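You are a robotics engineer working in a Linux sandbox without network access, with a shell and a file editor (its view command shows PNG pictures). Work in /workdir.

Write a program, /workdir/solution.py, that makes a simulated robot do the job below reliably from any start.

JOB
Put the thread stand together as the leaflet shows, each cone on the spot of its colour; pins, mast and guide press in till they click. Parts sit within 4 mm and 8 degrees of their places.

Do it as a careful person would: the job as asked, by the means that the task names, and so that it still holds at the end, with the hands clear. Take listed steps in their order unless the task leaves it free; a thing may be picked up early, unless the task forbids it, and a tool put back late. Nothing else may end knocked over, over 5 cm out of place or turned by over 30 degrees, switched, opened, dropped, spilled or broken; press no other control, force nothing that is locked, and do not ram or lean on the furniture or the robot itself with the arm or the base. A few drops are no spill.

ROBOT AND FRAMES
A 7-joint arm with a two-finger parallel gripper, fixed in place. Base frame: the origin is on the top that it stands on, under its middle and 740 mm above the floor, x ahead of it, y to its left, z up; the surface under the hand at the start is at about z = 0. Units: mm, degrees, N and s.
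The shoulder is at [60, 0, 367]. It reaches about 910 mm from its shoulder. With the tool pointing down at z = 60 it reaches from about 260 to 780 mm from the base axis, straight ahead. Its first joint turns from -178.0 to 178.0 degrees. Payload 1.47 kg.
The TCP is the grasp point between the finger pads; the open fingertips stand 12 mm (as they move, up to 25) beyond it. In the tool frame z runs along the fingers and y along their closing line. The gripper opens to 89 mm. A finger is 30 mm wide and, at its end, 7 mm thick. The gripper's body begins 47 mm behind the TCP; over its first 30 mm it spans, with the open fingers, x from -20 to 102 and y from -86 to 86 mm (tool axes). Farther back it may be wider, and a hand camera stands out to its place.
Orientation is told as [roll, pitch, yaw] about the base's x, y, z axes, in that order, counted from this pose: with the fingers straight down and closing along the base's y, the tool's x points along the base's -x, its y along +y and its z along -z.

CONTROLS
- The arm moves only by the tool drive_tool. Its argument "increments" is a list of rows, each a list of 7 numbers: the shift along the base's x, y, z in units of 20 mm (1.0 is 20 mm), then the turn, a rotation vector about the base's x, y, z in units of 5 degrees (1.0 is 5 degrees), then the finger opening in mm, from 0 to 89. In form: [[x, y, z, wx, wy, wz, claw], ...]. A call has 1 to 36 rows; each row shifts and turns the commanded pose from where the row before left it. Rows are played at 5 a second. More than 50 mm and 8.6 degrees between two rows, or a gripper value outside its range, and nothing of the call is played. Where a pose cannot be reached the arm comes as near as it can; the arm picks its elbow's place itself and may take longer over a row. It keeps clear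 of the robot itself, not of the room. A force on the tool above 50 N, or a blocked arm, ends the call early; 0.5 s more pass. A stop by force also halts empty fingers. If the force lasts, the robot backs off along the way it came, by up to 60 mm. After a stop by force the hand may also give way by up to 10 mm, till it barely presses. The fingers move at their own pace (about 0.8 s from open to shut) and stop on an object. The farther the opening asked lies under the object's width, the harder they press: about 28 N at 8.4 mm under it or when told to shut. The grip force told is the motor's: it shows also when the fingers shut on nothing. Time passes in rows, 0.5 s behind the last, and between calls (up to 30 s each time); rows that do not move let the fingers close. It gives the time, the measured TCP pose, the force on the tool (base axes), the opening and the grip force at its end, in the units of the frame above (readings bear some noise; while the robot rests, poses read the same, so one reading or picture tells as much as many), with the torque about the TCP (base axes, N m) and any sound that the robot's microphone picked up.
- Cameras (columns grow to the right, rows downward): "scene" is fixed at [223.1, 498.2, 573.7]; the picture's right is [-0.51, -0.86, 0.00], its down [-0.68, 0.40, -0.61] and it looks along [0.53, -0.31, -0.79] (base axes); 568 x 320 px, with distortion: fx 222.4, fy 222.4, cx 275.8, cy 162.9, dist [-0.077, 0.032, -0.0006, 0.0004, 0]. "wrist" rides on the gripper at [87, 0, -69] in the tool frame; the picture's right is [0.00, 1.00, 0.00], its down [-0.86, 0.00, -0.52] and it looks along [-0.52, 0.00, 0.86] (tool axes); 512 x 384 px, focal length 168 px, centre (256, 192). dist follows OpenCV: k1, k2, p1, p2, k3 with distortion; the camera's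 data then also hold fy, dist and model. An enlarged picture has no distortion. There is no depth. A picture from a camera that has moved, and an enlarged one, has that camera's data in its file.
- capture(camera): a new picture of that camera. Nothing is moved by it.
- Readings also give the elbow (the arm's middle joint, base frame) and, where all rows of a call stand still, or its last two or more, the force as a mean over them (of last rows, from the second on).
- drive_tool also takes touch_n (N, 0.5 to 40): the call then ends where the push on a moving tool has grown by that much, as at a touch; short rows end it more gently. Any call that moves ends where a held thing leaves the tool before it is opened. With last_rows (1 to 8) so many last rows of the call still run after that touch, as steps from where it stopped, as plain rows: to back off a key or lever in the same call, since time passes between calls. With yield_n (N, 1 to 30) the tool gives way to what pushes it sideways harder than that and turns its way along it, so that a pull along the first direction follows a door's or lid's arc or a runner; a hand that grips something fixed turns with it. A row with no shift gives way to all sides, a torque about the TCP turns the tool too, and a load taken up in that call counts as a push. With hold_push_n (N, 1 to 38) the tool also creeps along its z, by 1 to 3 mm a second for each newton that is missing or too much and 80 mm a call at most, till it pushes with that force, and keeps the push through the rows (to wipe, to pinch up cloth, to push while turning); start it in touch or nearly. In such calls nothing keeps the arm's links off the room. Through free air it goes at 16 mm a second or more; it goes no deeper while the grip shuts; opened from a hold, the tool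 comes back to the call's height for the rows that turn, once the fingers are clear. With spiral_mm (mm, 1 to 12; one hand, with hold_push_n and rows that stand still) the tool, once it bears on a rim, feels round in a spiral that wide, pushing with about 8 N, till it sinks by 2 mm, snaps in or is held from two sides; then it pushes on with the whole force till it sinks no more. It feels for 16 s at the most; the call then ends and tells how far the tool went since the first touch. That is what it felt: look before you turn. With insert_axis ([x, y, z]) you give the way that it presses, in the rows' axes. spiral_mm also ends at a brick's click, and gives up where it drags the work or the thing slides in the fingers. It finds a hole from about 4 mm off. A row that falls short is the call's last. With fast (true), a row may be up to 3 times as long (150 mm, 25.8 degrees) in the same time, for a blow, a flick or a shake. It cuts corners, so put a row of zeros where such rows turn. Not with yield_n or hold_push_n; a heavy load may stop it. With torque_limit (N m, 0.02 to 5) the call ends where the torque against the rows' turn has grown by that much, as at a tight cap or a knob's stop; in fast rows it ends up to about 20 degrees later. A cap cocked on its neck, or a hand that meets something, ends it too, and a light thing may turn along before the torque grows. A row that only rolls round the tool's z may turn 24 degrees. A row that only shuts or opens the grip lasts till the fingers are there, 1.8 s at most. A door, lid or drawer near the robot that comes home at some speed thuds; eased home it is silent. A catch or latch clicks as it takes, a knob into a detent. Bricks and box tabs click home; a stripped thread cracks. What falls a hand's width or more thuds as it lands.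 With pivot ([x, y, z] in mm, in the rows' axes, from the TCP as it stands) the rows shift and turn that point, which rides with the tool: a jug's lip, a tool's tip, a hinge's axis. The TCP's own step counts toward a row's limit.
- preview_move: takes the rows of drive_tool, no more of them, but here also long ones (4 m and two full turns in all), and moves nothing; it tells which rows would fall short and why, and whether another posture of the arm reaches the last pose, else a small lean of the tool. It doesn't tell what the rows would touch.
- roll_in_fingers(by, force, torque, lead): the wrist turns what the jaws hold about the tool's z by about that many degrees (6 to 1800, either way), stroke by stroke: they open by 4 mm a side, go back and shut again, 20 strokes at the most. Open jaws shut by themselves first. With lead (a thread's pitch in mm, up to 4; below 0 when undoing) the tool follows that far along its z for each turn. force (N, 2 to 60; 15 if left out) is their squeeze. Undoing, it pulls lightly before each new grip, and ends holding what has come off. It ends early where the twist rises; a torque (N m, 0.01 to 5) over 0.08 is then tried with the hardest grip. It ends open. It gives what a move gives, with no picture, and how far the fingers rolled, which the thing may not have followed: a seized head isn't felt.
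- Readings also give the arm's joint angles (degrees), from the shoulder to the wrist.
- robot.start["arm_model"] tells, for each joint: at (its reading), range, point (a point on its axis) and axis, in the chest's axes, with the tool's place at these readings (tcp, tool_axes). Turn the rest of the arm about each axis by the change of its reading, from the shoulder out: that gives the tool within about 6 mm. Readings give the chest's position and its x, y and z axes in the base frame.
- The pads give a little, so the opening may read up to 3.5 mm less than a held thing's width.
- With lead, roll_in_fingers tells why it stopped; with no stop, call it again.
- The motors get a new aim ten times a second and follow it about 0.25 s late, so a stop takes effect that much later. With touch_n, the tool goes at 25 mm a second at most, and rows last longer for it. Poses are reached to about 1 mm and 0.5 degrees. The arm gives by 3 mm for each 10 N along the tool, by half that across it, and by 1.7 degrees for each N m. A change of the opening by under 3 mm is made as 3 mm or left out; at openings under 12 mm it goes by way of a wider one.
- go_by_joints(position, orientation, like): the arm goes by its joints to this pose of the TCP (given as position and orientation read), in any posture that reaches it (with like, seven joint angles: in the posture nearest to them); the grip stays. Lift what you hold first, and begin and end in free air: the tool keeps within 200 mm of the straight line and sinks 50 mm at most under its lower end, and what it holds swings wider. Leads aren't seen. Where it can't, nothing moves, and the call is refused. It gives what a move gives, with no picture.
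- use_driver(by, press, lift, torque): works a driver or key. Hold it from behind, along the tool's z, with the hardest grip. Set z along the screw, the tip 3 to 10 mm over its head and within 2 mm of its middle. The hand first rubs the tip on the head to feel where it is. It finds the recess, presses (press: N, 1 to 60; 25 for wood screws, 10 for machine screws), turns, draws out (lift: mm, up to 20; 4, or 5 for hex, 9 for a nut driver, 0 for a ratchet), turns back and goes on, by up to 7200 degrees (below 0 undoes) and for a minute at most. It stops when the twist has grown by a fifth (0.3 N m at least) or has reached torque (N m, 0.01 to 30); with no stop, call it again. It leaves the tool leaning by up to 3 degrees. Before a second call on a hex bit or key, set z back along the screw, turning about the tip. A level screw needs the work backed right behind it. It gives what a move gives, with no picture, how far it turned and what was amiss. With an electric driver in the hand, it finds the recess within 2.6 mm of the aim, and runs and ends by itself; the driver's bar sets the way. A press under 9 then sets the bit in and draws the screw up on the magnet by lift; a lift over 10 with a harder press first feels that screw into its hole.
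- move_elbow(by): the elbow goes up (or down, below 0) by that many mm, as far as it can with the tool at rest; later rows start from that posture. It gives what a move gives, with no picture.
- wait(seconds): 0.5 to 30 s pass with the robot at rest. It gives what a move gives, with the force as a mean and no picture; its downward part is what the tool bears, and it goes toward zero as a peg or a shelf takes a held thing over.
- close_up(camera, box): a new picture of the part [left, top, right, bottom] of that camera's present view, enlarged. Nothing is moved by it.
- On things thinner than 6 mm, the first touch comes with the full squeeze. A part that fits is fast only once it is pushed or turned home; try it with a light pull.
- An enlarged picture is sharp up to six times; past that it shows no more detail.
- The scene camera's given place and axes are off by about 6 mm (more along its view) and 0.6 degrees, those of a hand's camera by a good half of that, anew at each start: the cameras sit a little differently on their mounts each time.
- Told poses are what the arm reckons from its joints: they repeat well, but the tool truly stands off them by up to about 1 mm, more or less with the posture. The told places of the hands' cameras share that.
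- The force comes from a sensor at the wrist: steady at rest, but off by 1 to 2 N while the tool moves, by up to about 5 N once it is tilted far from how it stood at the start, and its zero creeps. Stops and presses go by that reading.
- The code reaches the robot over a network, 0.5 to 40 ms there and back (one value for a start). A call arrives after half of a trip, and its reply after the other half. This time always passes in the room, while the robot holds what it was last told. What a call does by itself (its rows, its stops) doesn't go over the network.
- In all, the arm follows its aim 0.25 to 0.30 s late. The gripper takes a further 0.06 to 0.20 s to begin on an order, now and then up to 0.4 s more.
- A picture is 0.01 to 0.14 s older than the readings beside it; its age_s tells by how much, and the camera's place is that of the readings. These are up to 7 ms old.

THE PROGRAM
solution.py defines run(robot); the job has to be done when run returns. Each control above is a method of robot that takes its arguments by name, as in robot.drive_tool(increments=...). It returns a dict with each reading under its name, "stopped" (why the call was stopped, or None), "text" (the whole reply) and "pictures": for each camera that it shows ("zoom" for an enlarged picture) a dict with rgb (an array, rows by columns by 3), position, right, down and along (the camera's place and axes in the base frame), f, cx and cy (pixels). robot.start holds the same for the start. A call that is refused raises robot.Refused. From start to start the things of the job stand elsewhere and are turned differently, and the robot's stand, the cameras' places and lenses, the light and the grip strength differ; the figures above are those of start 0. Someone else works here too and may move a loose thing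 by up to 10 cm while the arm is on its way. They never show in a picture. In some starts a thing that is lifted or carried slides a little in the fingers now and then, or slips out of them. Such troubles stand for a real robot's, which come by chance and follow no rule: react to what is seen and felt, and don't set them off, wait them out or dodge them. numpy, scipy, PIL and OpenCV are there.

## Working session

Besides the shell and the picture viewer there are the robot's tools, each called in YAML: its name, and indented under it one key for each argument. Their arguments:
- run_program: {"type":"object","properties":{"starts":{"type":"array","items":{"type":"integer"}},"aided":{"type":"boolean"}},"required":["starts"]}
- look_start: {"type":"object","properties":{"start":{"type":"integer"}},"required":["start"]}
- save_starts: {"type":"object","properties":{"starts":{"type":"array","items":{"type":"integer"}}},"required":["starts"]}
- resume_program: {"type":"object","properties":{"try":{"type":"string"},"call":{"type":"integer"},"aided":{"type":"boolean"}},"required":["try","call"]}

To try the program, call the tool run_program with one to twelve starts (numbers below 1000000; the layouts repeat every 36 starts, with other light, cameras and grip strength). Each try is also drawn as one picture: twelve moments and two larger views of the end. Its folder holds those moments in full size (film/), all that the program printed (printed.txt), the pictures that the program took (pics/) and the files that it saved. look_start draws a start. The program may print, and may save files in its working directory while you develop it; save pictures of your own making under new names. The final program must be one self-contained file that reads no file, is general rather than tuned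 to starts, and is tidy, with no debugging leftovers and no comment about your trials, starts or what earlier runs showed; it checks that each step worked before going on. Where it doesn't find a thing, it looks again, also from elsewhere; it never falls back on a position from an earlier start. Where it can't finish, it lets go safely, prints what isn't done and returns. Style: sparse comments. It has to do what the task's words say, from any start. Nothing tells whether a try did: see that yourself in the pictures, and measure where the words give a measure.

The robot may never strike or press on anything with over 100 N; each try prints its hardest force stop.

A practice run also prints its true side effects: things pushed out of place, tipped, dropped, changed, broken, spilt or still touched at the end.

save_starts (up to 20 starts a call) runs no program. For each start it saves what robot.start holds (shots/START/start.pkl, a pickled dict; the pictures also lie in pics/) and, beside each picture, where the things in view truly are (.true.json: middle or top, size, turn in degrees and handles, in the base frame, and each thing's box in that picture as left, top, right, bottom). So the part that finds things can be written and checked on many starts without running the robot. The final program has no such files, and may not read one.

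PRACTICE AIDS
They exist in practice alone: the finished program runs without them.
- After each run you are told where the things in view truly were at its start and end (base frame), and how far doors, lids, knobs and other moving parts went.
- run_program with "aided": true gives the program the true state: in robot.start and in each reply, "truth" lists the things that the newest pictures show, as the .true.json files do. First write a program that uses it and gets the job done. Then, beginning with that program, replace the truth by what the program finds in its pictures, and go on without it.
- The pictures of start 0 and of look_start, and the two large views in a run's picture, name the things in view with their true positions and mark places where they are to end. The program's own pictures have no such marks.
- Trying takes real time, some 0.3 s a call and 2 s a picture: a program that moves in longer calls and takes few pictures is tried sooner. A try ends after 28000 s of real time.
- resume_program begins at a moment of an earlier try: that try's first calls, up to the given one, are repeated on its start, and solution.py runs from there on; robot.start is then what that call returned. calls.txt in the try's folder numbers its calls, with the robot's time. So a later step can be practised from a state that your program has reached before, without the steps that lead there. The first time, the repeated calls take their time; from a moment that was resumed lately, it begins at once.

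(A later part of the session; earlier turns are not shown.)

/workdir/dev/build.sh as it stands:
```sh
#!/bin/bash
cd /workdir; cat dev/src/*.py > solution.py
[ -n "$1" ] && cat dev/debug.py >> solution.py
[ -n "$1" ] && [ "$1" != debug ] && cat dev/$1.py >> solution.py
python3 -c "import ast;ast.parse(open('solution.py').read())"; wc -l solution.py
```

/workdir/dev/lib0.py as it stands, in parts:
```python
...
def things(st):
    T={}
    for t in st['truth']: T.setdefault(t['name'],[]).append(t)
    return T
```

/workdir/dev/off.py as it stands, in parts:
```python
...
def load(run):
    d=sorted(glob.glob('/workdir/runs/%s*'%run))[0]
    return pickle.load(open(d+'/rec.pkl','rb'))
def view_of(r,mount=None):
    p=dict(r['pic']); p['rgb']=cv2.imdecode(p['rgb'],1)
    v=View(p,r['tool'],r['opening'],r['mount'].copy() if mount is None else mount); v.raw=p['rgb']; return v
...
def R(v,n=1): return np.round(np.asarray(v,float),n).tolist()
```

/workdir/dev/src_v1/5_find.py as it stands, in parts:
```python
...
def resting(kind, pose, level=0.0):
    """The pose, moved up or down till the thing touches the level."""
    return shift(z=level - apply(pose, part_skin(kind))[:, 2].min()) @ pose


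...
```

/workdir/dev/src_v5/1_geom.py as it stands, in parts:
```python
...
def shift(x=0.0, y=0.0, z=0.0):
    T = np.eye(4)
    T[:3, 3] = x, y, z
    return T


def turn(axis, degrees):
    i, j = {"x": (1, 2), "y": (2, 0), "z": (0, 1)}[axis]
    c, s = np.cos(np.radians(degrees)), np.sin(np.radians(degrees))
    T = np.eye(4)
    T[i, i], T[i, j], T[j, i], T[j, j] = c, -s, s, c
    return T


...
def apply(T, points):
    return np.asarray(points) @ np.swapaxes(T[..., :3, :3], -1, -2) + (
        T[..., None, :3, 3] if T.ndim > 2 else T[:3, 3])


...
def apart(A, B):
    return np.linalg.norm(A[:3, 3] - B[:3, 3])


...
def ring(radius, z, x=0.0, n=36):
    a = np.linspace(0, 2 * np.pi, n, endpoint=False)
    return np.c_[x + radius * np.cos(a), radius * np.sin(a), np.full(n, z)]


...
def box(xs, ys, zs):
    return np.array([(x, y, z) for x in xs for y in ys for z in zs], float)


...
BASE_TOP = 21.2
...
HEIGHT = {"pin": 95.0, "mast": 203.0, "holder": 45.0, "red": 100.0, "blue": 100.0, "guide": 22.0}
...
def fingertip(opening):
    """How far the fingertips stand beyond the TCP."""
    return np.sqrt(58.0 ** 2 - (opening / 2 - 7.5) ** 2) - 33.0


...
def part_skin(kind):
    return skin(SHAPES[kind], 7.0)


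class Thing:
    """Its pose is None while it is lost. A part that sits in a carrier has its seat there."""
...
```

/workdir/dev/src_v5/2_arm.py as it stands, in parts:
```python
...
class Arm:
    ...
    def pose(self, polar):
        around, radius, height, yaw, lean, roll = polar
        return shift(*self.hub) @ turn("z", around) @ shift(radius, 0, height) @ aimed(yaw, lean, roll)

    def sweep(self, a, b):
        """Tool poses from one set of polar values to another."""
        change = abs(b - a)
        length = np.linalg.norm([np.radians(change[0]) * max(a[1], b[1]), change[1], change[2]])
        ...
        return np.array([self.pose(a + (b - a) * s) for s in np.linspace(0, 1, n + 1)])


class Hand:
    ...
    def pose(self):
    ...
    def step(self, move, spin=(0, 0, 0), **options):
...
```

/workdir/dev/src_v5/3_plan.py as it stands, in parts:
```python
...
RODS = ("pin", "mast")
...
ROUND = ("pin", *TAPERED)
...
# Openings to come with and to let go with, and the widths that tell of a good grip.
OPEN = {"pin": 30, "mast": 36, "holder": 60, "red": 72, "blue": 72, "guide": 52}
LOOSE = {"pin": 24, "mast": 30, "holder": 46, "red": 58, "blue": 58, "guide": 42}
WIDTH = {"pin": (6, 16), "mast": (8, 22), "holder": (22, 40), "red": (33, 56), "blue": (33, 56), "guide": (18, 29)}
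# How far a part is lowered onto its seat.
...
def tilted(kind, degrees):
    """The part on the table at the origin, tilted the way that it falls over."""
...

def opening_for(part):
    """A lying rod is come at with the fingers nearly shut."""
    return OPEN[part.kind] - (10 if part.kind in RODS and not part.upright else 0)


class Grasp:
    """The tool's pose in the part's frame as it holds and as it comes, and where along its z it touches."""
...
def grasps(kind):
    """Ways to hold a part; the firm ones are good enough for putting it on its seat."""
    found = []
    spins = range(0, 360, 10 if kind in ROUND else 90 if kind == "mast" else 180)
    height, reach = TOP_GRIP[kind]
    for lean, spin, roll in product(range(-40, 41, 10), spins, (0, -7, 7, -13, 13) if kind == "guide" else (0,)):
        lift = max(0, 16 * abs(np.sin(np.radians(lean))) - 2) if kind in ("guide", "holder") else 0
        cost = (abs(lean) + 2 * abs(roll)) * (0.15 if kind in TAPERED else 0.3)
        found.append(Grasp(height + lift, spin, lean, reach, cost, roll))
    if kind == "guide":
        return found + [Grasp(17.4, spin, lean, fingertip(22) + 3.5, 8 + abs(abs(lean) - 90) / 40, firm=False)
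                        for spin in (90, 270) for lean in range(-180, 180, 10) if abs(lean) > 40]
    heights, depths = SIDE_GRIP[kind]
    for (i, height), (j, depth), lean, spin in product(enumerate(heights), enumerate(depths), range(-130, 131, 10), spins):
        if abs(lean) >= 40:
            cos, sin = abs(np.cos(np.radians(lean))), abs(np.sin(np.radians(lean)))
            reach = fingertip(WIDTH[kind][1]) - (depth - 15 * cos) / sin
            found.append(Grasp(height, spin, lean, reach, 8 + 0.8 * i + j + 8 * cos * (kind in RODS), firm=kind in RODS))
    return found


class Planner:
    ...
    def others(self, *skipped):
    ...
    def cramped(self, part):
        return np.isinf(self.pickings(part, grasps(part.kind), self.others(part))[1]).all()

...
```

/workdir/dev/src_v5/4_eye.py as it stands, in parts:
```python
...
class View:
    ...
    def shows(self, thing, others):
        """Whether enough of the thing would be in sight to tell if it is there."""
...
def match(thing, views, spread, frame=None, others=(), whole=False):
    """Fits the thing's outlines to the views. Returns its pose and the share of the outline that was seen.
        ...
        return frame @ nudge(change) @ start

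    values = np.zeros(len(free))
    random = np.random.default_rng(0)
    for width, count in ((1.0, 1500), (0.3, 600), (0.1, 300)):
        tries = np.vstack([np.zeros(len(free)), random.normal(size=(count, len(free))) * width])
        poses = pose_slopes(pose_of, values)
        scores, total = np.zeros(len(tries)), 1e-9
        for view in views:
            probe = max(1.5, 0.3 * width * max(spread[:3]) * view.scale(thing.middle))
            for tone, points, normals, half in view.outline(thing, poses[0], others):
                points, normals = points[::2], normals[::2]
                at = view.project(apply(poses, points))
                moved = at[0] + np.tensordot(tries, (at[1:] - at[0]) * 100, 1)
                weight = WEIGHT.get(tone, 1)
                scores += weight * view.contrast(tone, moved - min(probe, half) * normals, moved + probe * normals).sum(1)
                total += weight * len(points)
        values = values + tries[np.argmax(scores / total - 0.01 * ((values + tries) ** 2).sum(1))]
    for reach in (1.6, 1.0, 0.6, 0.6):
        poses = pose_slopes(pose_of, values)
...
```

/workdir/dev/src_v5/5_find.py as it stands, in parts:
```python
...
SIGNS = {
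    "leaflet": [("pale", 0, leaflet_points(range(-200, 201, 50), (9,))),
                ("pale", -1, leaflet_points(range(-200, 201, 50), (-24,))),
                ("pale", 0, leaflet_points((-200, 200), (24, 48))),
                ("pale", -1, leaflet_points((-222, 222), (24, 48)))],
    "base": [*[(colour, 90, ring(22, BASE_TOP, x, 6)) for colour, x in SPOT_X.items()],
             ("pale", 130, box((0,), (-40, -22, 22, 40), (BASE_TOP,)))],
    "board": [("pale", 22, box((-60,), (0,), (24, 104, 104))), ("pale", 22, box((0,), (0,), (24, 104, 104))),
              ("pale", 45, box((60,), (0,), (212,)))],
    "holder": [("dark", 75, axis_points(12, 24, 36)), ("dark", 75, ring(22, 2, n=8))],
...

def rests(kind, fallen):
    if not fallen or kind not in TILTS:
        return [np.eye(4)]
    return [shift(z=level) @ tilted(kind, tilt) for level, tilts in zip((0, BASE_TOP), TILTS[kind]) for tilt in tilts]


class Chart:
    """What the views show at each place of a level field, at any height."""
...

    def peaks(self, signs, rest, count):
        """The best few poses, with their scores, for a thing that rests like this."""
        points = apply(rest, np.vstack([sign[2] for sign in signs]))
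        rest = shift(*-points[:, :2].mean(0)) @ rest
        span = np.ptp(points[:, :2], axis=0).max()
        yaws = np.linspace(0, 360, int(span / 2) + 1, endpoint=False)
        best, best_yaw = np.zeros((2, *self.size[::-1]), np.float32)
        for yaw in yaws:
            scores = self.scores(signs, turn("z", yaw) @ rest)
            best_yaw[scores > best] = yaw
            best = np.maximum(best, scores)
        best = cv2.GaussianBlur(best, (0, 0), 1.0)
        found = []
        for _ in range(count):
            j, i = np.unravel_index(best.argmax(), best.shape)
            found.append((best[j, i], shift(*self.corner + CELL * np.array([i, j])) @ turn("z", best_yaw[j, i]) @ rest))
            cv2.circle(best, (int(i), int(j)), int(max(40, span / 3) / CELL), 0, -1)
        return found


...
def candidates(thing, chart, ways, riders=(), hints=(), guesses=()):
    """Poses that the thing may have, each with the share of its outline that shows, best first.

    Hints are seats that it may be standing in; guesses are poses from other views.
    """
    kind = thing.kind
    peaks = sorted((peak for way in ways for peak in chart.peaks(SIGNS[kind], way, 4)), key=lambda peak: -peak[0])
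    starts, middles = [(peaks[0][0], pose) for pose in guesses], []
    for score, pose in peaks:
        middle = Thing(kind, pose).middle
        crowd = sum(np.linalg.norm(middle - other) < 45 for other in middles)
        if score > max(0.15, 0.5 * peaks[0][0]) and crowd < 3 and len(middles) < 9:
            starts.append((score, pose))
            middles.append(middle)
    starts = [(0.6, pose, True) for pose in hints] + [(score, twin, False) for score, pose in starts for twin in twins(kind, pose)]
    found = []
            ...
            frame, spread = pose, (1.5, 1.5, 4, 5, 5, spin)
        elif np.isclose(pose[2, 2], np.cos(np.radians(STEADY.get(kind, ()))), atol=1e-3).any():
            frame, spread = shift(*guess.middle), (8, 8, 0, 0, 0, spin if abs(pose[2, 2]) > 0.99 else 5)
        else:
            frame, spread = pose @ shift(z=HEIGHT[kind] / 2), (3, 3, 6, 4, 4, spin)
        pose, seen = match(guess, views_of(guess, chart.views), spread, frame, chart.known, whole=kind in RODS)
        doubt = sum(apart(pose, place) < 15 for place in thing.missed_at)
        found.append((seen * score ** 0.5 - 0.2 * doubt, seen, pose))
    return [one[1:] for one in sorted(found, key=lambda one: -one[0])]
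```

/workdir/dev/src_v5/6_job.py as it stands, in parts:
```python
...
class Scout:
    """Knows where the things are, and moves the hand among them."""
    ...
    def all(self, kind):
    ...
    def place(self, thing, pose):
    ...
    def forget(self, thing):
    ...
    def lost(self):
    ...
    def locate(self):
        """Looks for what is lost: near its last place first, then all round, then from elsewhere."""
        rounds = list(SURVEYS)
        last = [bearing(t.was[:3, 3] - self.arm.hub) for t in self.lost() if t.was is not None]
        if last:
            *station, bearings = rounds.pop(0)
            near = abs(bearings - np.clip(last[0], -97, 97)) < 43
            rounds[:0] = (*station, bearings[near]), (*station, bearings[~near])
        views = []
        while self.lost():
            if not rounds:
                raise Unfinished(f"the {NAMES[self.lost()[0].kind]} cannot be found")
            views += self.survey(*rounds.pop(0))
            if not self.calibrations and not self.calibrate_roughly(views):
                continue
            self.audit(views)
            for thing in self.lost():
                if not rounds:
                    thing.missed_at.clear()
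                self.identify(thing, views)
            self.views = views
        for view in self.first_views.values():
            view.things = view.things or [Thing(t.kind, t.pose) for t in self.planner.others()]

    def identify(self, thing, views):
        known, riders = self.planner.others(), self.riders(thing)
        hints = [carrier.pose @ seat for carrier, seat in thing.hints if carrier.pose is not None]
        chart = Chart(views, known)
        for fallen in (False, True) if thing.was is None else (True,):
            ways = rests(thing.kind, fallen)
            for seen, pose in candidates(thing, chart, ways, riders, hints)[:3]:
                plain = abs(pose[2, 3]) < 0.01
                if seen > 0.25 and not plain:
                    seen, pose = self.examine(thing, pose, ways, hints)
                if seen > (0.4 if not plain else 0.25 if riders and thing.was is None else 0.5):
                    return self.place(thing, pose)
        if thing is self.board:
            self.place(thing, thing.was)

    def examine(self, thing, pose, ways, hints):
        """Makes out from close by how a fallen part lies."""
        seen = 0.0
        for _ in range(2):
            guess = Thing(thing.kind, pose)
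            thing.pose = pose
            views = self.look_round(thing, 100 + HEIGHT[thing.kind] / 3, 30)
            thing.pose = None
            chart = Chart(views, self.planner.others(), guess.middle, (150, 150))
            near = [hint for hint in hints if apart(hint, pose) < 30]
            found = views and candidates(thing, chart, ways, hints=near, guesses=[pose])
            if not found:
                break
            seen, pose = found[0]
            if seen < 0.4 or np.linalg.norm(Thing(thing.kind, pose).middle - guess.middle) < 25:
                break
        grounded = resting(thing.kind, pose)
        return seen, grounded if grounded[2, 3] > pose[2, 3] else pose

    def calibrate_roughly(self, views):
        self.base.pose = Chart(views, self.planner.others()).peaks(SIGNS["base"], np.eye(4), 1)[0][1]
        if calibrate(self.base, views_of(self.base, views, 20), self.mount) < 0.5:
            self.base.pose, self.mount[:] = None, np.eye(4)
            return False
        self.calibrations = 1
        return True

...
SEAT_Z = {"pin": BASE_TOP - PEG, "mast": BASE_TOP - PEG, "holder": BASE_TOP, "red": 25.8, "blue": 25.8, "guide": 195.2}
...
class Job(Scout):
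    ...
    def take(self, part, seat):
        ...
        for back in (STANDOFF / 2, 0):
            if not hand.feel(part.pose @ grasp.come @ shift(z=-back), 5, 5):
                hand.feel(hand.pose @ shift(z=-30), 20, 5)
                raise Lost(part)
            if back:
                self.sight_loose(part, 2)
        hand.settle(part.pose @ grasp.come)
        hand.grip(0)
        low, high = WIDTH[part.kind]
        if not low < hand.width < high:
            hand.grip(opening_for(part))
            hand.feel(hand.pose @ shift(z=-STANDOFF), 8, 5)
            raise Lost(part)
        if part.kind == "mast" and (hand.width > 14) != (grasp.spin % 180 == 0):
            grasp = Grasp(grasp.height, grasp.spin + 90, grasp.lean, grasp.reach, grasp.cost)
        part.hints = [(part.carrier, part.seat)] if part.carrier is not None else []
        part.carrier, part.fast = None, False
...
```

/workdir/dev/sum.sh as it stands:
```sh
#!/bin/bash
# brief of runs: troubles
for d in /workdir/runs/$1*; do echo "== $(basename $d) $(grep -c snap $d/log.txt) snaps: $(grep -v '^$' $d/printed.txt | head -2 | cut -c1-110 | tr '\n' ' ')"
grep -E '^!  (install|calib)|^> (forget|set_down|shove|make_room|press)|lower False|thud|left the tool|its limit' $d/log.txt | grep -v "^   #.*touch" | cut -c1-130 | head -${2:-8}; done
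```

```bash
cd /workdir; export OMP_NUM_THREADS=1 OPENBLAS_NUM_THREADS=1; cat dev/t12.py; cat > dev/t30.py <<'E'
exec(open('/workdir/dev/off.py').read())
import time
rec=load('027_start126')
for ids in ((84,85,86),(87,88,89),(114,115)):
    views=[view_of(rec[i]) for i in ids]; known=[Thing(k,p) for k,p in rec[ids[0]-12 if ids[0]<100 else 100]['things'] if p is not None]
    known=[t for t in known if not(t.kind=='holder' and t.pose[1,3]<200)]
    ch=Chart(views,known,(329,35),(150,150)); t0=time.time(); out=[]
    for level in (0,):
      for tilt in range(100,181,20):
        s,p=ch.peaks(SIGNS['holder'],shift(z=level)@tilted('holder',tilt),1)[0]
        g=Thing('holder',p); q,seen=match(g,views,(4,4,4,8,8,0),p@shift(z=22.5),known)
        g=Thing('holder',q); q2,seen2=match(g,views,(2,2,2,4,4,0),q@shift(z=22.5),known)
        print(ids[0],level,tilt,'score %.2f'%s,R(Thing('holder',p).middle,0),R(p[:3,2],2),'-> %.2f %.2f'%(seen,seen2),R(Thing('holder',q2).middle,0),R(q2[:3,2],2))
    print('%.1fs'%(time.time()-t0))
E
python3 dev/t30.py
```

```text
exec(open('/workdir/dev/off.py').read())
import re,time
def cases(kinds):
    for d in sorted(glob.glob('/workdir/runs/01[3-9]*')+glob.glob('/workdir/runs/0[2-9]*')):
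        if not os.path.exists(d+'/rec.pkl'): continue
        L=open(d+'/log.txt').read().split('\n'); seen_install=False; lo=None; done=False
        for l in L:
            if l.startswith('> install'): seen_install=True; lo=None; done=False
            m=re.match(r'> survey.* call (\d+)',l)
            if m and lo is None: lo=int(m[1])
            m=re.match(r'> identify (\w+) call (\d+)',l)
            if m and seen_install and m[1] in kinds and lo is not None and not done:
                done=True; yield os.path.basename(d),m[1],lo,int(m[2])
def setup(run,kind,lo,hi):
    rec=load(run); ids=[i for i,r in enumerate(rec) if lo<r['n']<=hi]; mount=rec[ids[-1]]['mount']; views=[view_of(rec[i],mount) for i in ids]
    n0=next(i for i,r in enumerate(rec) if all(p is not None for k,p in r['things']))
    first=[view_of(r,mount) for r in rec[:n0]]
    layout=[Thing(a,b) for a,b in rec[n0]['things']]
    for v in views:
        f=min(first,key=lambda f:np.linalg.norm(f.told-v.told)+np.linalg.norm((f.told-v.told)[:3,:3])*300+np.linalg.norm(f.centre-v.centre))
        if apart(f.told,v.told)<5: v.before=f; f.things=layout
    c=[c for i in ids for c in rec[i]['calls'] if c['kind']==kind and tuple(c['spread'])!=(2,2,0,0,0,2)]
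    known=[Thing(a,b) for a,b in (c[0]['others'] if c else rec[ids[0]]['things']) if b is not None]
    hints=[x['start'] for x in c if x['spread'][0]==1.5]
    tr=[t for r in rec[ids[0]:ids[-1]+1] for t in r['truth'] if KIND.get(t['name'])==kind]
    tr=[t for t in tr if not any(k.kind==kind and np.linalg.norm(k.middle-t['centre'])<8 for k in known)]
    return rec,ids,views,known,hints,tr
if __name__=='__main__':
  for case in cases(sys.argv[1].split(',')):
    if len(sys.argv)>2 and not any(a in case[0] for a in sys.argv[2:]): continue
    rec,ids,views,known,hints,tr=setup(*case); kind=case[1]
    if not tr: print(case,'not in view'); continue
    t=tr[-1]; chart=Chart(views,known); t0=time.time()
    peaks=sorted((p for way in rests(kind,True) for p in chart.peaks(SIGNS[kind],way,4)),key=lambda p:-p[0])
    e=np.array([np.linalg.norm((Thing(kind,p).middle-t['centre'])[:2]) for s,p in peaks]); sc=np.array([s for s,p in peaks])
    res=candidates(Thing(kind),chart,rests(kind,True),hints=hints)
    print(*case[:2],ids[0],len(ids),'true',t['centre'],t['tilt'],'| peak true %.2f false %.2f |'%(sc[e<25].max(initial=0),sc[e>60].max(initial=0)),' '.join('%.2f:%.0f'%(s,np.linalg.norm(Thing(kind,p).middle-t['centre'])) for s,p in res[:4]),'%.0fs'%(time.time()-t0),flush=True)
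84 0 100 score 0.78 [339.0, 40.0, 25.0] [0.45, -0.87, -0.17] -> 0.11 0.11 [335.0, 42.0, 29.0] [0.37, -0.92, -0.12]
84 0 120 score 0.73 [317.0, 42.0, 22.0] [-0.79, -0.35, -0.5] -> 0.14 0.15 [319.0, 45.0, 18.0] [-0.78, -0.42, -0.48]
84 0 140 score 0.77 [322.0, 53.0, 25.0] [-0.5, 0.41, -0.77] -> 0.50 0.55 [317.0, 39.0, 25.0] [-0.57, 0.19, -0.8]
84 0 160 score 0.75 [324.0, 46.0, 24.0] [-0.11, 0.32, -0.94] -> 0.54 0.54 [317.0, 39.0, 25.0] [-0.57, 0.19, -0.8]
84 0 180 score 0.74 [326.0, 44.0, 20.0] [0.0, 0.0, -1.0] -> 0.10 0.10 [322.0, 46.0, 14.0] [-0.13, -0.05, -0.99]
1.3s
87 0 100 score 0.79 [325.0, 27.0, 25.0] [-0.07, -0.98, -0.17] -> 0.17 0.16 [321.0, 24.0, 23.0] [-0.13, -0.97, -0.18]
87 0 120 score 0.75 [340.0, 54.0, 22.0] [0.74, 0.45, -0.5] -> 0.08 0.07 [341.0, 55.0, 19.0] [0.65, 0.59, -0.48]
87 0 140 score 0.78 [317.0, 45.0, 25.0] [-0.59, 0.26, -0.77] -> 0.67 0.67 [317.0, 39.0, 24.0] [-0.57, 0.19, -0.8]
87 0 160 score 0.76 [323.0, 42.0, 24.0] [-0.2, 0.28, -0.94] -> 0.68 0.67 [317.0, 39.0, 24.0] [-0.57, 0.19, -0.8]
87 0 180 score 0.75 [326.0, 41.0, 20.0] [0.0, 0.0, -1.0] -> 0.08 0.09 [327.0, 37.0, 15.0] [0.03, 0.06, -1.0]
1.2s
114 0 100 score 0.71 [341.0, 39.0, 25.0] [0.2, -0.96, -0.17] -> 0.17 0.18 [337.0, 37.0, 20.0] [0.13, -0.96, -0.26]
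114 0 120 score 0.67 [343.0, 54.0, 22.0] [0.74, 0.45, -0.5] -> 0.10 0.13 [347.0, 48.0, 19.0] [0.81, 0.44, -0.39]
114 0 140 score 0.69 [325.0, 53.0, 25.0] [-0.5, 0.41, -0.77] -> 0.31 0.60 [317.0, 39.0, 25.0] [-0.58, 0.19, -0.79]
114 0 160 score 0.68 [333.0, 44.0, 24.0] [0.29, 0.18, -0.94] -> 0.13 0.12 [332.0, 42.0, 24.0] [0.49, 0.11, -0.87]
114 0 180 score 0.67 [329.0, 44.0, 20.0] [0.0, 0.0, -1.0] -> 0.09 0.09 [328.0, 42.0, 17.0] [0.13, 0.04, -0.99]
0.8s
```

```bash
cd /workdir; python3 - <<'E'
import re
def sub(f,a,b,n=1):
    s=open(f).read(); assert s.count(a)>=1,(f,a); 
    if n: assert s.count(a)==n,(f,a,s.count(a))
    open(f,'w').write(s.replace(a,b))
P='dev/src/3_plan.py'; F='dev/src/5_find.py'; J='dev/src/6_job.py'
# flange grip
sub(P,'''OPEN = {"pin": 30, "mast": 36, "holder": 60, "red": 72, "blue": 72, "guide": 52}''',
'''OPEN = {"pin": 30, "mast": 36, "holder": 60, "flange": 80, "red": 72, "blue": 72, "guide": 52}''')
sub(P,'''WIDTH = {"pin": (6, 16), "mast": (8, 22), "holder": (22, 40), "red": (33, 56), "blue": (33, 56), "guide": (18, 29)}''',
'''WIDTH = {"pin": (6, 16), "mast": (8, 22), "holder": (22, 40), "flange": (50, 62), "red": (33, 56), "blue": (33, 56),
         "guide": (18, 29)}''')
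sub(P,'''def opening_for(part):
    """A lying rod is come at with the fingers nearly shut."""
    return OPEN[part.kind] - (10''','''def handle(part):
    """What the part is gripped by: a holder that lies bottom up offers only its flange."""
    return "flange" if part.kind == "holder" and part.pose[2, 2] < -0.6 else part.kind


def opening_for(part):
    """A lying rod is come at with the fingers nearly shut."""
    return OPEN[handle(part)] - (10''')
sub(P,'''    found = []
    spins = range(0, 360, 10 if kind in ROUND''','''    if kind == "flange":
        return [Grasp(2, spin, lean, fingertip(58) - 9, 8, firm=False)
                for spin in range(0, 360, 10) for lean in range(130, 231, 10)]
    found = []
    spins = range(0, 360, 10 if kind in ROUND''')
sub(P,'''        if abs(lean) >= 40:
            cos, sin = abs(np.cos(np.radians(lean))), abs(np.sin(np.radians(lean)))
''','''        cos, sin = abs(np.cos(np.radians(lean))), abs(np.sin(np.radians(lean)))
        over_flange = kind == "holder" and abs(lean) > 90 and (height - 3) * sin < 25 * cos + 16
        if abs(lean) >= 40 and not over_flange:
''')
sub(P,'grasps(part.kind)','grasps(handle(part))',3)
sub(J,'low, high = WIDTH[part.kind]','low, high = WIDTH[handle(part)]')
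# board
sub(F,'''    "board": [("pale", 22, box((-60,), (0,), (24, 104, 104))), ("pale", 22, box((0,), (0,), (24, 104, 104))),
              ("pale", 45, box((60,), (0,), (212,)))],''','''    "board": [*[("pale", 22, box((x,), (0,), (24, 104))) for x in (-60, 0)],
              ("dark", 24, box((60,), (-7, 7), (26,))), ("pale", 45, box((60,), (0,), (212,)))],''')
sub(F,'''    def peaks(self, signs, rest, count):
        """The best few poses, with their scores, for a thing that rests like this."""''','''    def peaks(self, signs, rest, count, sweep=360):
        """The best few poses, with their scores, for a thing that rests like this but for a turn within the sweep."""''')
sub(F,'yaws = np.linspace(0, 360, int(span / 2) + 1, endpoint=False)','yaws = np.linspace(0, sweep, int(span * sweep / 720) + 1, endpoint=False)')
sub(F,'''    peaks = sorted((peak for way in ways for peak in chart.peaks(SIGNS[kind], way, 4)), key=lambda peak: -peak[0])
''','''    peaks = best_first(peak for way in ways for peak in chart.peaks(SIGNS[kind], way, 9 if riders else 4))
''')
sub(F,'''    return [one[1:] for one in sorted(found, key=lambda one: -one[0])]
''','''    return [one[1:] for one in best_first(found)]


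def propped(kind, chart):
    """The best fit for a part that may lean on something at any angle, with the share of its outline that shows."""
    starts, fits = [], []
    for tilt, pitch, yaw in product(range(0, 181, 20), (0, -14, 14) if kind == "guide" else (0,), range(0, 360, 90)):
        rest = resting(kind, turn("z", yaw) @ turn("y", pitch) @ tilted(kind, tilt))
        starts.append(best_first(chart.peaks(SIGNS[kind], shift(z=level) @ rest, 1, 90)[0] for level in (0, BASE_TOP))[0])
    for _, pose in best_first(starts)[:40]:
        for size in (2, 1):
            spread = size * np.array([2, 2, 2, 4, 4, 0 if kind in ROUND else 2])
            pose, seen = match(Thing(kind, pose), chart.views, spread, pose @ shift(z=HEIGHT[kind] / 2), chart.known)
        fits.append((seen, pose))
    return best_first(fits)[0]
''')
sub(F,'''def rests(kind, fallen):''','''def best_first(scored):
    return sorted(scored, key=lambda one: -one[0])


def rests(kind, fallen):''')
sub(J,'''            for thing in self.lost():
                if not rounds:
                    thing.missed_at.clear()
                self.identify(thing, views)
''','''            for thing in self.lost():
                if not rounds:
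                    thing.missed_at.clear()
                self.identify(thing, views, not rounds)
''')
sub(J,'''    def identify(self, thing, views):
        known, riders = self.planner.others(), self.riders(thing)
        hints = [carrier.pose @ seat for carrier, seat in thing.hints if carrier.pose is not None]
        chart = Chart(views, known)
        for fallen in (False, True) if thing.was is None else (True,):
            ways = rests(thing.kind, fallen)
            for seen, pose in candidates(thing, chart, ways, riders, hints)[:3]:
                plain = abs(pose[2, 3]) < 0.01
                if seen > 0.25 and not plain:
                    seen, pose = self.examine(thing, pose, ways, hints)
                if seen > (0.4 if not plain else 0.25 if riders and thing.was is None else 0.5):
                    return self.place(thing, pose)
        if thing is self.board:
            self.place(thing, thing.was)
''','''    def identify(self, thing, views, last_chance):
        riders = self.riders(thing)
        hints = [carrier.pose @ seat for carrier, seat in thing.hints if carrier.pose is not None]
        chart = Chart(views, self.planner.others())
        doubtful, clear = (0.12, 0.35) if last_chance else (0.25, 0.42)
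        for fallen in (False, True) if thing.was is None else (True,):
            ways = rests(thing.kind, fallen)
            for seen, pose in candidates(thing, chart, ways, riders, hints)[:3]:
                plain = abs(pose[2, 3]) < 0.01
                if seen > doubtful and thing.kind in HEIGHT and (not plain or last_chance and seen < 0.5):
                    plain, (seen, pose) = False, self.examine(thing, pose, ways, hints)
                if seen > (0.4 if not plain else clear if thing is self.board else 0.5):
                    return self.place(thing, pose)
        # A board that has given up parts has little left to be told by.
        if thing is self.board and len(riders) < 2:
            self.place(thing, thing.was)
''')
sub(J,'''            found = views and candidates(thing, chart, ways, hints=near, guesses=[pose])
            if not found:
                break
            seen, pose = found[0]
''','''            seen, pose = candidates(thing, chart, ways, hints=near, guesses=[pose])[0]
            if seen < 0.6 and thing.kind not in RODS:
                seen, pose = best_first([(seen + 0.05, pose), propped(thing.kind, chart)])[0]
''')
sub(J,'''            thing.pose = None
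            chart = Chart(views''','''            thing.pose = None
            if not views:
                break
            chart = Chart(views''')
sub(J,'''        self.calibrations = 1
        return True''','''        for view in views:
            view.mask = None
        self.calibrations = 1
        return True''')
E
cat dev/lay.py; cat dev/lay2.py | head -40; sed -n 1,12p runs/027_start126/calls.txt; sed -n 315,320p runs/027_start126/calls.txt | cut -c1-160
```

```text
# ======== practice only: each part is first laid gently on its side, to exercise the picking-up of lying parts
_install, _plan, _done, _force = Job.install, Job.plan, set(), []
def _p(self, part, seat):
    if _force == ['lay']: seat = shift(3000, 0, 0)
    if _force == ['shove']: _force.clear(); return None
    return _plan(self, part, seat)
def _i(self, part, offset):
    if part not in _done and part.kind in TEST:
        keep = LAYINGS[part.kind]; pick = int(abs(self.base.pose[0, 3]) / 10) % 2
        LAYINGS[part.kind] = {{'pin': 92, 'mast': 90, 'holder': 111, 'red': 95.5, 'guide': 90}[part.kind]: 0}
        _force[:] = ['lay']
        try:
            if self.hand.held is None: self.take(part, None)
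            _done.add(part); self.set_down()
        finally: LAYINGS[part.kind] = keep; _force.clear()
        if part.kind == ('pin', 'mast')[pick]: _force[:] = ['shove']
        raise Setback('laid')
    return _install(self, part, offset)
TEST = ('pin', 'mast', 'holder', 'red', 'guide')
Job.install, Job.plan = _i, _p
def _run(self):
    self.take_posture()
    for kind, x in (('pin', 64), ('mast', 0), ('holder', 64), ('red', 64), ('guide', 0)):
        try: self.accomplish([(self.all(kind)[0], x)]); print(kind, 'ok', end='; ')
        except Unfinished as e:
            print(kind, 'FAILED', e, end='; '); self.let_go()
            if self.all(kind)[0].pose is None: self.things.remove(self.all(kind)[0])
Job.run = _run


# ======== practice only: rods are laid gently on their side, then taken with a deliberate error in the grasp's angle
_install, _plan, _done, _force = Job.install, Job.plan, set(), []
_rng = np.random.default_rng()
def _p(self, part, seat):
    if _force == ['lay']: return _plan(self, part, shift(3000, 0, 0))
    g = _plan(self, part, seat)
    if g is not None and g.sideways and not part.upright:
        e = _rng.choice([-7, -4, 4, 7]); log('> swing error', e)
        h = Grasp(g.height, g.spin, g.lean + e, g.reach, g.cost); g = Grasp(g.height, g.spin, g.lean, g.reach, g.cost); g.come = h.come
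    return g
def _i(self, part, offset):
    if part not in _done:
        _force[:] = ['lay']
        try:
            if self.hand.held is None: self.take(part, None)
            _done.add(part); self.set_down()
        finally: _force.clear()
        raise Setback('laid')
    return _install(self, part, offset)
Job.install, Job.plan = _i, _p
def _run(self):
    self.take_posture()
    for part, x in zip(self.all('pin') + self.all('mast'), (64, -64, 0)):
        try: self.accomplish([(part, x)]); print(part.kind, 'ok', end='; ')
        except Unfinished as e:
            print(part.kind, 'FAILED', e, end='; '); self.let_go()
            if part.pose is None: self.things.remove(part)
Job.run = _run
1 1.4 s drive_tool
2 2.4 s drive_tool
3 4.7 s go_by_joints
4 4.8 s preview_move
5 8.8 s drive_tool
6 10.4 s go_by_joints
7 11.2 s drive_tool
8 12.2 s wait
9 12.3 s close_up
10 12.3 s close_up
11 12.4 s close_up
12 12.4 s close_up
315 308.2 s preview_move
316 310.2 s drive_tool
317 311.8 s drive_tool
318 311.9 s preview_move
319 313.1 s drive_tool
320 319.9 s drive_tool
```

```bash
cd /workdir; export OMP_NUM_THREADS=1 OPENBLAS_NUM_THREADS=1; python3 - <<'E'
J='dev/src/6_job.py'; s=open(J).read()
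a=s.index('        doubtful, clear = (0.12'); b=s.index('        # A board that has given')
s=s[:a]+'''        allowance = 0.1 if last_chance else 0.0
        for fallen in (False, True) if thing.was is None else (True,):
            ways = rests(thing.kind, fallen)
            for seen, pose in candidates(thing, chart, ways, riders, hints)[:3]:
                standing = abs(pose[2, 3]) < 0.01
                if standing and seen > (0.44 - allowance if thing is self.board else 0.5):
                    return self.place(thing, pose)
                strayed = 0 if thing.was is None else np.linalg.norm((pose - thing.was)[:2, 3])
                if thing.kind in HEIGHT and seen > 0.25 - allowance + max(0, strayed - 300) / 1000:
                    seen, pose = self.examine(thing, pose, ways, hints)
                    if seen > 0.4:
                        return self.place(thing, pose)
'''+s[b:]
open(J,'w').write(s)
E
cat > dev/t31.py <<'E'
exec(open('/workdir/dev/off.py').read())
# replays the first survey of recorded runs through Scout.locate
import types,time
start=pickle.load(open('/workdir/shots/0/start.pkl','rb'))
_cand=candidates; LOG=[]
def candidates(thing,*a,**k):
    r=_cand(thing,*a,**k); LOG.append((thing.kind,r)); return r
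for d in sorted(sum([glob.glob('/workdir/runs/%s*'%p) for p in sys.argv[1:]],[])):
    try: rec=pickle.load(open(d+'/rec.pkl','rb'))
    except Exception: continue
    ids=[i for i in range(36) if rec[i]['tool'][2,3]>330]; want=[Thing(k,p) for k,p in rec[len(ids)]['things']]
    s=Scout(types.SimpleNamespace(start=start)); calls=[]
    def survey(*a):
        calls.append(1); return [view_of(rec[i],s.mount) for i in ids] if len(calls)==1 else []
    s.survey=survey; s.examine=lambda t,p,*a:(calls.append('ex'),(0,p))[1]; LOG.clear()
    try: s.locate()
    except Unfinished as e: print(d,e); continue
    err=max(min(apart(t.pose,w.pose) for w in want if w.kind==t.kind) for t in s.things)
    b=[r for k,r in LOG if k=='board'][0]; l=[r for k,r in LOG if k=='leaflet'][0]
    print(os.path.basename(d),'err %.0f'%err,calls if len(calls)>1 else '','board',' '.join('%.2f'%a for a,p in b[:3]),'| max false %.2f'%max([a for a,p in b if apart(p,s.board.pose)>60]+[0]),flush=True)
E
python3 dev/t31.py 024 025 022 017 021 > dev/o1.txt 2>&1 & python3 dev/t31.py 026 027 018 023 019 > dev/o2.txt 2>&1; wait; cat dev/o1.txt dev/o2.txt | awk '{printf "%s%s", $0, (NR%2? "   ||   ":"\n")}' | sed 's/_start/_/g; s/max false/f/g; s/board//g'
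```

```text
017_23 err 0   0.51 0.29 | f 0.29   ||   017_24 err 0   0.59 0.08 | f 0.08
017_25 err 0   0.51 0.25 0.13 | f 0.25   ||   017_26 err 0   0.50 0.13 0.00 | f 0.13
017_27 err 0   0.59 0.20 0.10 | f 0.20   ||   017_29 err 0   0.48 0.23 | f 0.23
021_1 err 0   0.53 0.21 0.12 | f 0.21   ||   021_12 err 0   0.56 0.23 0.13 | f 0.23
021_5 err 0   0.52 0.24 0.17 | f 0.24   ||   022_100 err 0   0.50 | f 0.00
022_101 err 0   0.57 0.23 | f 0.23   ||   022_102 err 0   0.58 0.13 0.13 | f 0.13
022_103 err 0   0.48 0.33 | f 0.33   ||   022_104 err 0   0.58 0.21 | f 0.21
022_105 err 0   0.46 0.23 0.00 | f 0.23   ||   024_106 err 0   0.58 0.35 0.12 | f 0.35
024_107 err 0   0.61 0.14 0.12 | f 0.14   ||   024_108 err 0   0.56 0.26 0.19 | f 0.26
024_109 err 0   0.54 0.24 0.14 | f 0.24   ||   024_110 err 0   0.54 0.16 0.16 | f 0.16
024_111 err 0   0.54 0.32 0.18 | f 0.32   ||   025_112 err 0   0.55 0.02 | f 0.02
025_113 err 0   0.54 0.14 0.16 | f 0.16   ||   025_114 err 0   0.51 0.23 0.07 | f 0.23
025_115 err 0   0.52 0.13 0.09 | f 0.13   ||   025_116 err 0   0.51 0.25 0.07 | f 0.25
025_117 err 0   0.60 0.19 0.10 | f 0.19   ||   018_19 err 0   0.49 0.18 | f 0.18
018_24 err 0   0.61 0.12 | f 0.12   ||   018_26 err 0   0.54 0.16 0.06 | f 0.16
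018_27 err 0   0.65 0.15 0.12 | f 0.15   ||   018_31 err 0   0.55 0.20 0.24 | f 0.24
018_32 err 2   0.48 0.22 0.14 | f 0.14   ||   019_1 err 0   0.52 0.21 0.10 | f 0.21
019_12 err 0   0.57 0.21 0.14 | f 0.21   ||   019_2 err 0   0.50 0.21 0.15 | f 0.21
019_5 err 0   0.53 0.23 0.16 | f 0.23   ||   023_10 err 0   0.53 0.25 0.09 | f 0.25
023_14 err 0   0.52 0.20 | f 0.20   ||   023_3 err 0   0.61 0.19 0.22 | f 0.22
023_7 err 0   0.52 0.13 0.13 | f 0.13   ||   026_118 err 0   0.58 0.21 | f 0.21
026_119 err 0   0.49 0.10 0.08 | f 0.10   ||   026_120 err 0   0.58 0.21 0.15 | f 0.21
026_121 err 0   0.54 0.17 0.10 | f 0.17   ||   026_122 err 0   0.52 0.13 | f 0.13
026_123 err 0   0.49 0.18 0.07 | f 0.18   ||   027_124 err 0   0.55 0.18 | f 0.18
027_125 err 726   0.62 0.42 0.17 | f 0.42   ||   027_126 err 0   0.48 0.22 | f 0.22
027_127 err 0   0.56 0.24 0.12 | f 0.24   ||   027_128 err 0   0.47 0.17 0.10 | f 0.17
027_129 err 0   0.51 0.24 0.20 | f 0.24   ||   
```

```bash
cd /workdir
cat > dev/mkresume.py <<'E'
exec(open('/workdir/dev/off.py').read())
run,call,lost=sys.argv[1],int(sys.argv[2]),int(sys.argv[3]); done=eval(sys.argv[4])
rec=load(run); r=[x for x in rec if x['n']<=call][-1]
first=next(x for x in rec if all(p is not None for k,p in x['things']))
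st=pickle.load(open('/workdir/shots/0/start.pkl','rb'))
open('/workdir/dev/resume.py','w').write('''

# ======== practice only: goes on from a moment of an earlier try
_POSES, _FIRST, _MOUNT, _LOST, _DONE = %r, %r, %r, %r, %r
_accomplish = Job.accomplish
def _a(self, step):
    if step[0][0].carrier is not self.base or not step[0][0].fast: _accomplish(self, step)
def _posture(self):
    self.mount[:] = _MOUNT; self.calibrations = 2
    feet = [apply(np.array(p), part_skin(t.kind)) for t, p in zip(self.things, _FIRST) if t.kind not in ("wall", "stand")]
    self.planner.table = ConvexHull(np.vstack([*feet, ring(128, 0)])[:, :2]).equations
    for t, p in zip(self.things, _POSES): t.pose = np.array(p)
    for i, x in _DONE.items():
        t = self.things[i]; t.carrier, t.seat, t.fast = self.base, shift(x, 0, SEAT_Z[t.kind]), True
    t = self.things[_LOST]; t.carrier = None; t.pose = shift(*self.hand.pose[:3, 3]); self.forget(t)
    self.hand.opening = self.hand.width
Job.accomplish, Job.take_posture = _a, _posture
Job.frame_size = lambda self: np.array([512, 384])
_init = Job.__init__
def _i(self, robot):
    robot.start = dict(robot.start); robot.start.setdefault('arm_model', %r)
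    robot.start['pictures'] = {'wrist': dict(cx=256, cy=192, f=%r)}
    _init(self, robot)
Job.__init__ = _i
'''%([p.round(4).tolist() for k,p in r['things']],[p.round(4).tolist() for k,p in first['things']],r['mount'].round(6).tolist(),lost,done,
 {k:np.asarray(v).tolist() for k,v in st['arm_model'].items()},168.0))
print([(i,k,R(p[:3,3],0)) for i,(k,p) in enumerate(r['things'])])
E
python3 dev/mkresume.py 027_start126 317 10 '{7:64,8:-64,9:0}'; python3 - <<'E'
import pickle
for s in (0,18):
    st=pickle.load(open('/workdir/shots/%d/start.pkl'%s,'rb')); print(st['pictures']['wrist']['f'],st['pictures']['wrist']['cx'],{k:str(v)[:50] for k,v in st['arm_model'].items()})
E
dev/build.sh resume
```

```text
[(0, 'stand', [0.0, 0.0, 0.0]), (1, 'base', [385.0, 5.0, -0.0]), (2, 'leaflet', [518.0, 212.0, 0.0]), (3, 'wall', [518.0, 212.0, 0.0]), (4, 'red', [741.0, -130.0, 0.0]), (5, 'blue', [431.0, 207.0, 0.0]), (6, 'board', [328.0, 304.0, 0.0]), (7, 'pin', [337.0, -38.0, 9.0]), (8, 'pin', [433.0, 48.0, 9.0]), (9, 'mast', [385.0, 5.0, 9.0]), (10, 'holder', [311.0, 150.0, 0.0]), (11, 'holder', [235.0, 427.0, 0.0]), (12, 'guide', [545.0, 76.0, 0.0])]
167.6 256.0 {'at': '[88.74, -34.45, -68.89, 131.27, -35.05, 66.97, -14', 'range': '[[-175.0, 175.0], [-116.0, 118.0], [-175.0, 175.0]', 'point': '[[60.0, 0.0, 0.0], [60.0, 0.0, 0.0], [56.4, -165.7', 'axis': '[[0.0, 0.0, 1.0], [-0.9998, 0.022, 0.0], [-0.0124,', 'slides': '[False, False, False, False, False, False, False]', 'tcp': '[456.7, 76.7, -69.8]', 'tool_axes': '[[-1.0, -0.0015, -0.001], [-0.0015, 1.0, -0.0007],'}
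167.6 256.0 {'at': '[-77.42, 32.2, 92.09, 118.45, -35.32, 67.3, -149.6', 'range': '[[-175.0, 175.0], [-116.0, 118.0], [-175.0, 175.0]', 'point': '[[60.0, 0.0, 0.0], [60.0, 0.0, 0.0], [94.0, -152.4', 'axis': '[[0.0, 0.0, 1.0], [0.976, 0.2179, 0.0], [0.1161, -', 'slides': '[False, False, False, False, False, False, False]', 'tcp': '[527.0, 32.0, -71.6]', 'tool_axes': '[[-1.0, 0.0007, -0.0005], [0.0007, 1.0, -0.0009], '}
1890 solution.py
```

resume_program:
  try: "027_start126"
  call: 317
  aided: true

```text
start 126: the program ran to its end; ended at 364 s after 42 calls; force stops 0; side effects: none; picture: runs/028_start126/film.png
truly, at the start (base frame, mm): thread stand base middle [385.0, 5.0, 11.0], turned 42.0 degrees; cone holder middle [312.0, 150.0, 23.0], turned -105.0 degrees; red thread cone middle [742.0, -130.0, 50.0], turned -62.0 degrees; cone holder middle [236.0, 427.0, 23.0], turned -56.0 degrees; blue thread cone middle [431.0, 208.0, 50.0], turned -144.0 degrees; spool pin middle [284.0, 345.0, 57.0], turned -43.0 degrees; spool pin middle [328.0, 304.0, 57.0], turned -43.0 degrees; stand mast middle [372.0, 264.0, 111.0], turned -43.0 degrees; thread guide middle [546.0, 76.0, 11.0], turned 136.0 degrees; leaflet middle [586.0, 281.0, 133.0], turned -44.0 degrees; parts board middle [328.0, 304.0, 11.0], turned -43.0 degrees
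truly, at the end (base frame, mm): thread stand base middle [385.0, 5.0, 11.0], turned 42.0 degrees; cone holder middle [317.0, 38.0, 25.0], turned -117.0 degrees; red thread cone middle [742.0, -130.0, 50.0], turned -62.0 degrees; cone holder middle [236.0, 427.0, 23.0], turned -56.0 degrees; blue thread cone middle [431.0, 208.0, 50.0], turned -144.0 degrees; spool pin middle [337.0, -38.0, 56.0], turned -125.0 degrees; spool pin middle [433.0, 47.0, 56.0], turned -85.0 degrees; stand mast middle [385.0, 5.0, 110.0], turned -138.0 degrees; thread guide middle [546.0, 76.0, 11.0], turned 136.0 degrees; parts board middle [328.0, 304.0, 11.0], turned -43.0 degrees; leaflet middle [586.0, 281.0, 133.0], turned -44.0 degrees
nner.transfers(part, placings, direct)[:20]:
                        ~~~~~~~~~~~~~~~~~^^^^^^^^^^^^^^^^^^^^^^^^
  File "solution.py", line 742, in transfers
    picks, costs = self.pickings(part, ways, self.others(part))
                   ~~~~~~~~~~~~~^^^^^^^^^^^^^^^^^^^^^^^^^^^^^^^
  File "solution.py", line 700, in pickings
    picks = part.pose @ np.array([way.come for way in ways])
            ~~~~~~~~~~^~~~~~~~~~~~~~~~~~~~~~~~~~~~~~~~~~~~~~
ValueError: matmul: Input operand 1 has a mismatch in its core dimension 0, with gufunc signature (n?,k),(k,m?)->(n?,m?) (size 0 is different from 4)
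```

```bash
cd /workdir; python3 - <<'E'
P='dev/src/3_plan.py'; s=open(P).read()
a='''        picks = part.pose @ np.array([way.come for way in ways])
'''
s=s.replace('''        ways = [way for way in grasps(handle(part)) if way.firm or not firm]
''','''        ways = [way for way in grasps(handle(part)) if way.firm or not firm]
        if not ways:
            return []
''')
open(P,'w').write(s)
E
grep -v '^   #' runs/028_start126/log.txt | grep -v aud | awk '/seen 0.[4-9]|^[<>!]/' | cut -c1-170 | head -14; dev/build.sh resume
```

```text
> forget holder call 0
> survey 340 380 90 call 0
> identify holder False call 24
 fit v1 n5 holder seen 0.41 at [328.8, 35.4, 20.5] tilt 180 moved [1.8, -4.6, 0.0] [0.0, 0.0, 0.0] err [11.8, -2.6, -4.5] tilt 143 dyaw 
> examine holder call 24
 fit v14 n3 holder seen 0.62 at [316.7, 38.7, 24.5] tilt 143 moved [0.2, -6.2, 0.5] [-12.8, 4.5, 10.2] err [-0.3, 0.7, -0.5] tilt 143 dyaw 
 fit v14 n3 holder seen 0.62 at [316.6, 38.6, 24.5] tilt 143 moved [-0.0, -0.0, -0.1] [-0.1, 0.0, 0.1] err [-0.4, 0.6, -0.5] tilt 143 dyaw 
 fit v14 n3 holder seen 0.62 at [316.7, 38.6, 24.5] tilt 143 moved [-4.3, -12.9, 0.5] [8.1, -4.2, -6.8] err [-0.3, 0.6, -0.5] tilt 143 dyaw 
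 fit v14 n3 holder seen 0.62 at [316.6, 38.6, 24.4] tilt 143 moved [-0.0, -0.0, -0.0] [-0.0, -0.0, 0.0] err [-0.4, 0.6, -0.6] tilt 143 dyaw 
 fit v14 n3 holder seen 0.50 at [316.5, 38.4, 24.4] tilt 144 moved [2.6, -4.6, -2.7] [-5.1, 27.3, 10.1] err [-0.5, 0.4, -0.6] tilt 143 dyaw 
 fit v14 n3 holder seen 0.61 at [316.6, 38.6, 24.5] tilt 143 moved [0.5, 0.4, -0.1] [-0.3, 0.9, 0.4] err [-0.4, 0.6, -0.5] tilt 143 dyaw 
 fit v14 n3 holder seen 0.62 at [316.6, 38.6, 24.5] tilt 143 moved [1.0, -9.9, -2.8] [10.1, 15.5, -3.7] err [-0.4, 0.6, -0.5] tilt 143 dyaw 
 fit v14 n3 holder seen 0.63 at [316.6, 38.6, 24.5] tilt 143 moved [-0.0, -0.0, -0.0] [0.0, 0.0, 0.0] err [-0.4, 0.6, -0.5] tilt 143 dyaw 
 fit v14 n3 holder seen 0.43 at [317.2, 38.7, 23.7] tilt 140 moved [-5.2, -5.4, 0.3] [1.4, -9.2, -2.9] err [0.2, 0.7, -1.3] tilt 143 dyaw 
1892 solution.py
```

resume_program:
  try: "027_start126"
  call: 317
  aided: true

```text
start 126: the program ran to its end; ended at 794 s after 428 calls; force stops 0; side effects: none; picture: runs/029_start126/film.png
truly, at the start (base frame, mm): thread stand base middle [385.0, 5.0, 11.0], turned 42.0 degrees; cone holder middle [312.0, 150.0, 23.0], turned -105.0 degrees; red thread cone middle [742.0, -130.0, 50.0], turned -62.0 degrees; cone holder middle [236.0, 427.0, 23.0], turned -56.0 degrees; blue thread cone middle [431.0, 208.0, 50.0], turned -144.0 degrees; spool pin middle [284.0, 345.0, 57.0], turned -43.0 degrees; spool pin middle [328.0, 304.0, 57.0], turned -43.0 degrees; stand mast middle [372.0, 264.0, 111.0], turned -43.0 degrees; thread guide middle [546.0, 76.0, 11.0], turned 136.0 degrees; leaflet middle [586.0, 281.0, 133.0], turned -44.0 degrees; parts board middle [328.0, 304.0, 11.0], turned -43.0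 degrees
truly, at the end (base frame, mm): thread stand base middle [385.0, 5.0, 11.0], turned 42.0 degrees; cone holder middle [338.0, -38.0, 44.0], turned 159.0 degrees; red thread cone middle [337.0, -38.0, 76.0], turned -59.0 degrees; cone holder middle [433.0, 47.0, 44.0], turned -118.0 degrees; blue thread cone middle [431.0, 47.0, 76.0], turned -152.0 degrees; spool pin middle [433.0, 47.0, 56.0], turned -85.0 degrees; stand mast middle [385.0, 5.0, 110.0], turned -138.0 degrees; thread guide middle [385.0, 5.0, 206.0], turned -139.0 degrees; leaflet middle [586.0, 281.0, 133.0], turned -44.0 degrees
The thread stand is together.
```

```bash
cd /workdir; grep -E '^[<>!]|thud' runs/029_start126/log.txt | grep -v push | cut -c1-110 | head -36 | tr '\n' ';'; echo; dev/sum.sh 023_start3 30; tail -60 runs/023_start3/log.txt | grep -v '^   #' | awk '/seen 0.[2-9]|^[<>!]/' | grep -v aud | cut -c1-170 | tail -22
```

```text
> forget holder call 0;> survey 340 380 90 call 0;   #2 drive 3 [341.4, -43.6, 380.1] F [0.4, -0.1, -0.9] w 29.6 0.1 heard: thud;> identify holder False call 25;> examine holder call 25;> install holder call 43;> take holder call 43;> plan holder call 44;< plan 34 350 60 20.8 False;> set_down call 60;> release call 67;> forget holder call 69;!  install Setback the cone holder does not go on;> survey 340 380 90 call 69;> identify holder False call 93;> install holder call 93;> take holder call 93;> plan holder call 94;< plan 29.0 70 -30 17.0 True;> put call 117;> lower holder 21.2 call 127;< lower True;< put True;> release call 153;> inspect holder call 155;> install holder call 159;> take holder call 159;> plan holder call 160;< plan 29.0 0 -30 17.0 True;> put call 184;> lower holder 21.2 call 196;< lower True;< put True;> release call 232;> inspect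 holder call 234;> install red call 238;
== 023_start3 2 snaps: pin ok; pin ok; mast FAILED the mast cannot be found;  
> set_down call 106
> forget pin call 115
> set_down call 287
> forget pin call 296
> set_down call 468
> forget mast call 477
!  install Lost mast
> forget mast call 531
> set_down call 583
> forget mast call 590
!  install Setback the mast does not go on
> set_down call 642
> forget mast call 649
!  install Setback the mast does not go on
> press mast call 794
!  install Lost mast
> forget mast call 817
> identify mast call 1003
 fit v245 n6 mast seen 0.23 at [395.8, -101.7, 29.9] tilt 92 moved [-6.9, 1.1, 3.6] [0.0, 2.7, -5.7] err [9.8, 14.3, -61.1] tilt 50 dyaw -46.3
 fit v189 n6 mast seen 0.29 at [355.2, -144.9, 120.6] tilt 14 moved [12.4, -1.5, -0.7] [2.9, -5.6, 4.6] err [-30.8, -28.9, 29.6] tilt 50 dyaw -3.8
 fit v189 n6 mast seen 0.22 at [357.2, -142.7, 119.0] tilt 15 moved [15.4, -2.1, -2.0] [0.9, -6.3, 3.4] err [-28.8, -26.7, 28.0] tilt 50 dyaw 85.1
> examine mast call 1003
 fit v266 n3 mast seen 0.22 at [357.3, -144.3, 123.2] tilt 15 moved [0.0, 0.8, 3.0] [0.1, 1.3, 0.2] err [-28.7, -28.3, 32.2] tilt 50 dyaw -3.4
 fit v266 n2 mast seen 0.38 at [406.7, -113.9, 29.8] tilt 93 moved [8.6, -6.5, 4.9] [-6.7, -1.1, 7.5] err [20.7, 2.1, -61.2] tilt 50 dyaw 59.9
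 fit v266 n2 mast seen 0.24 at [411.8, -111.7, 38.7] tilt 109 moved [0.3, 3.6, -2.4] [1.6, 0.2, -0.6] err [25.8, 4.3, -52.3] tilt 50 dyaw -18.5
 fit v266 n2 mast seen 0.23 at [408.6, -112.6, 40.3] tilt 112 moved [-3.1, 7.0, 3.8] [-1.7, 1.5, -2.0] err [22.6, 3.4, -50.7] tilt 50 dyaw 74.3
```

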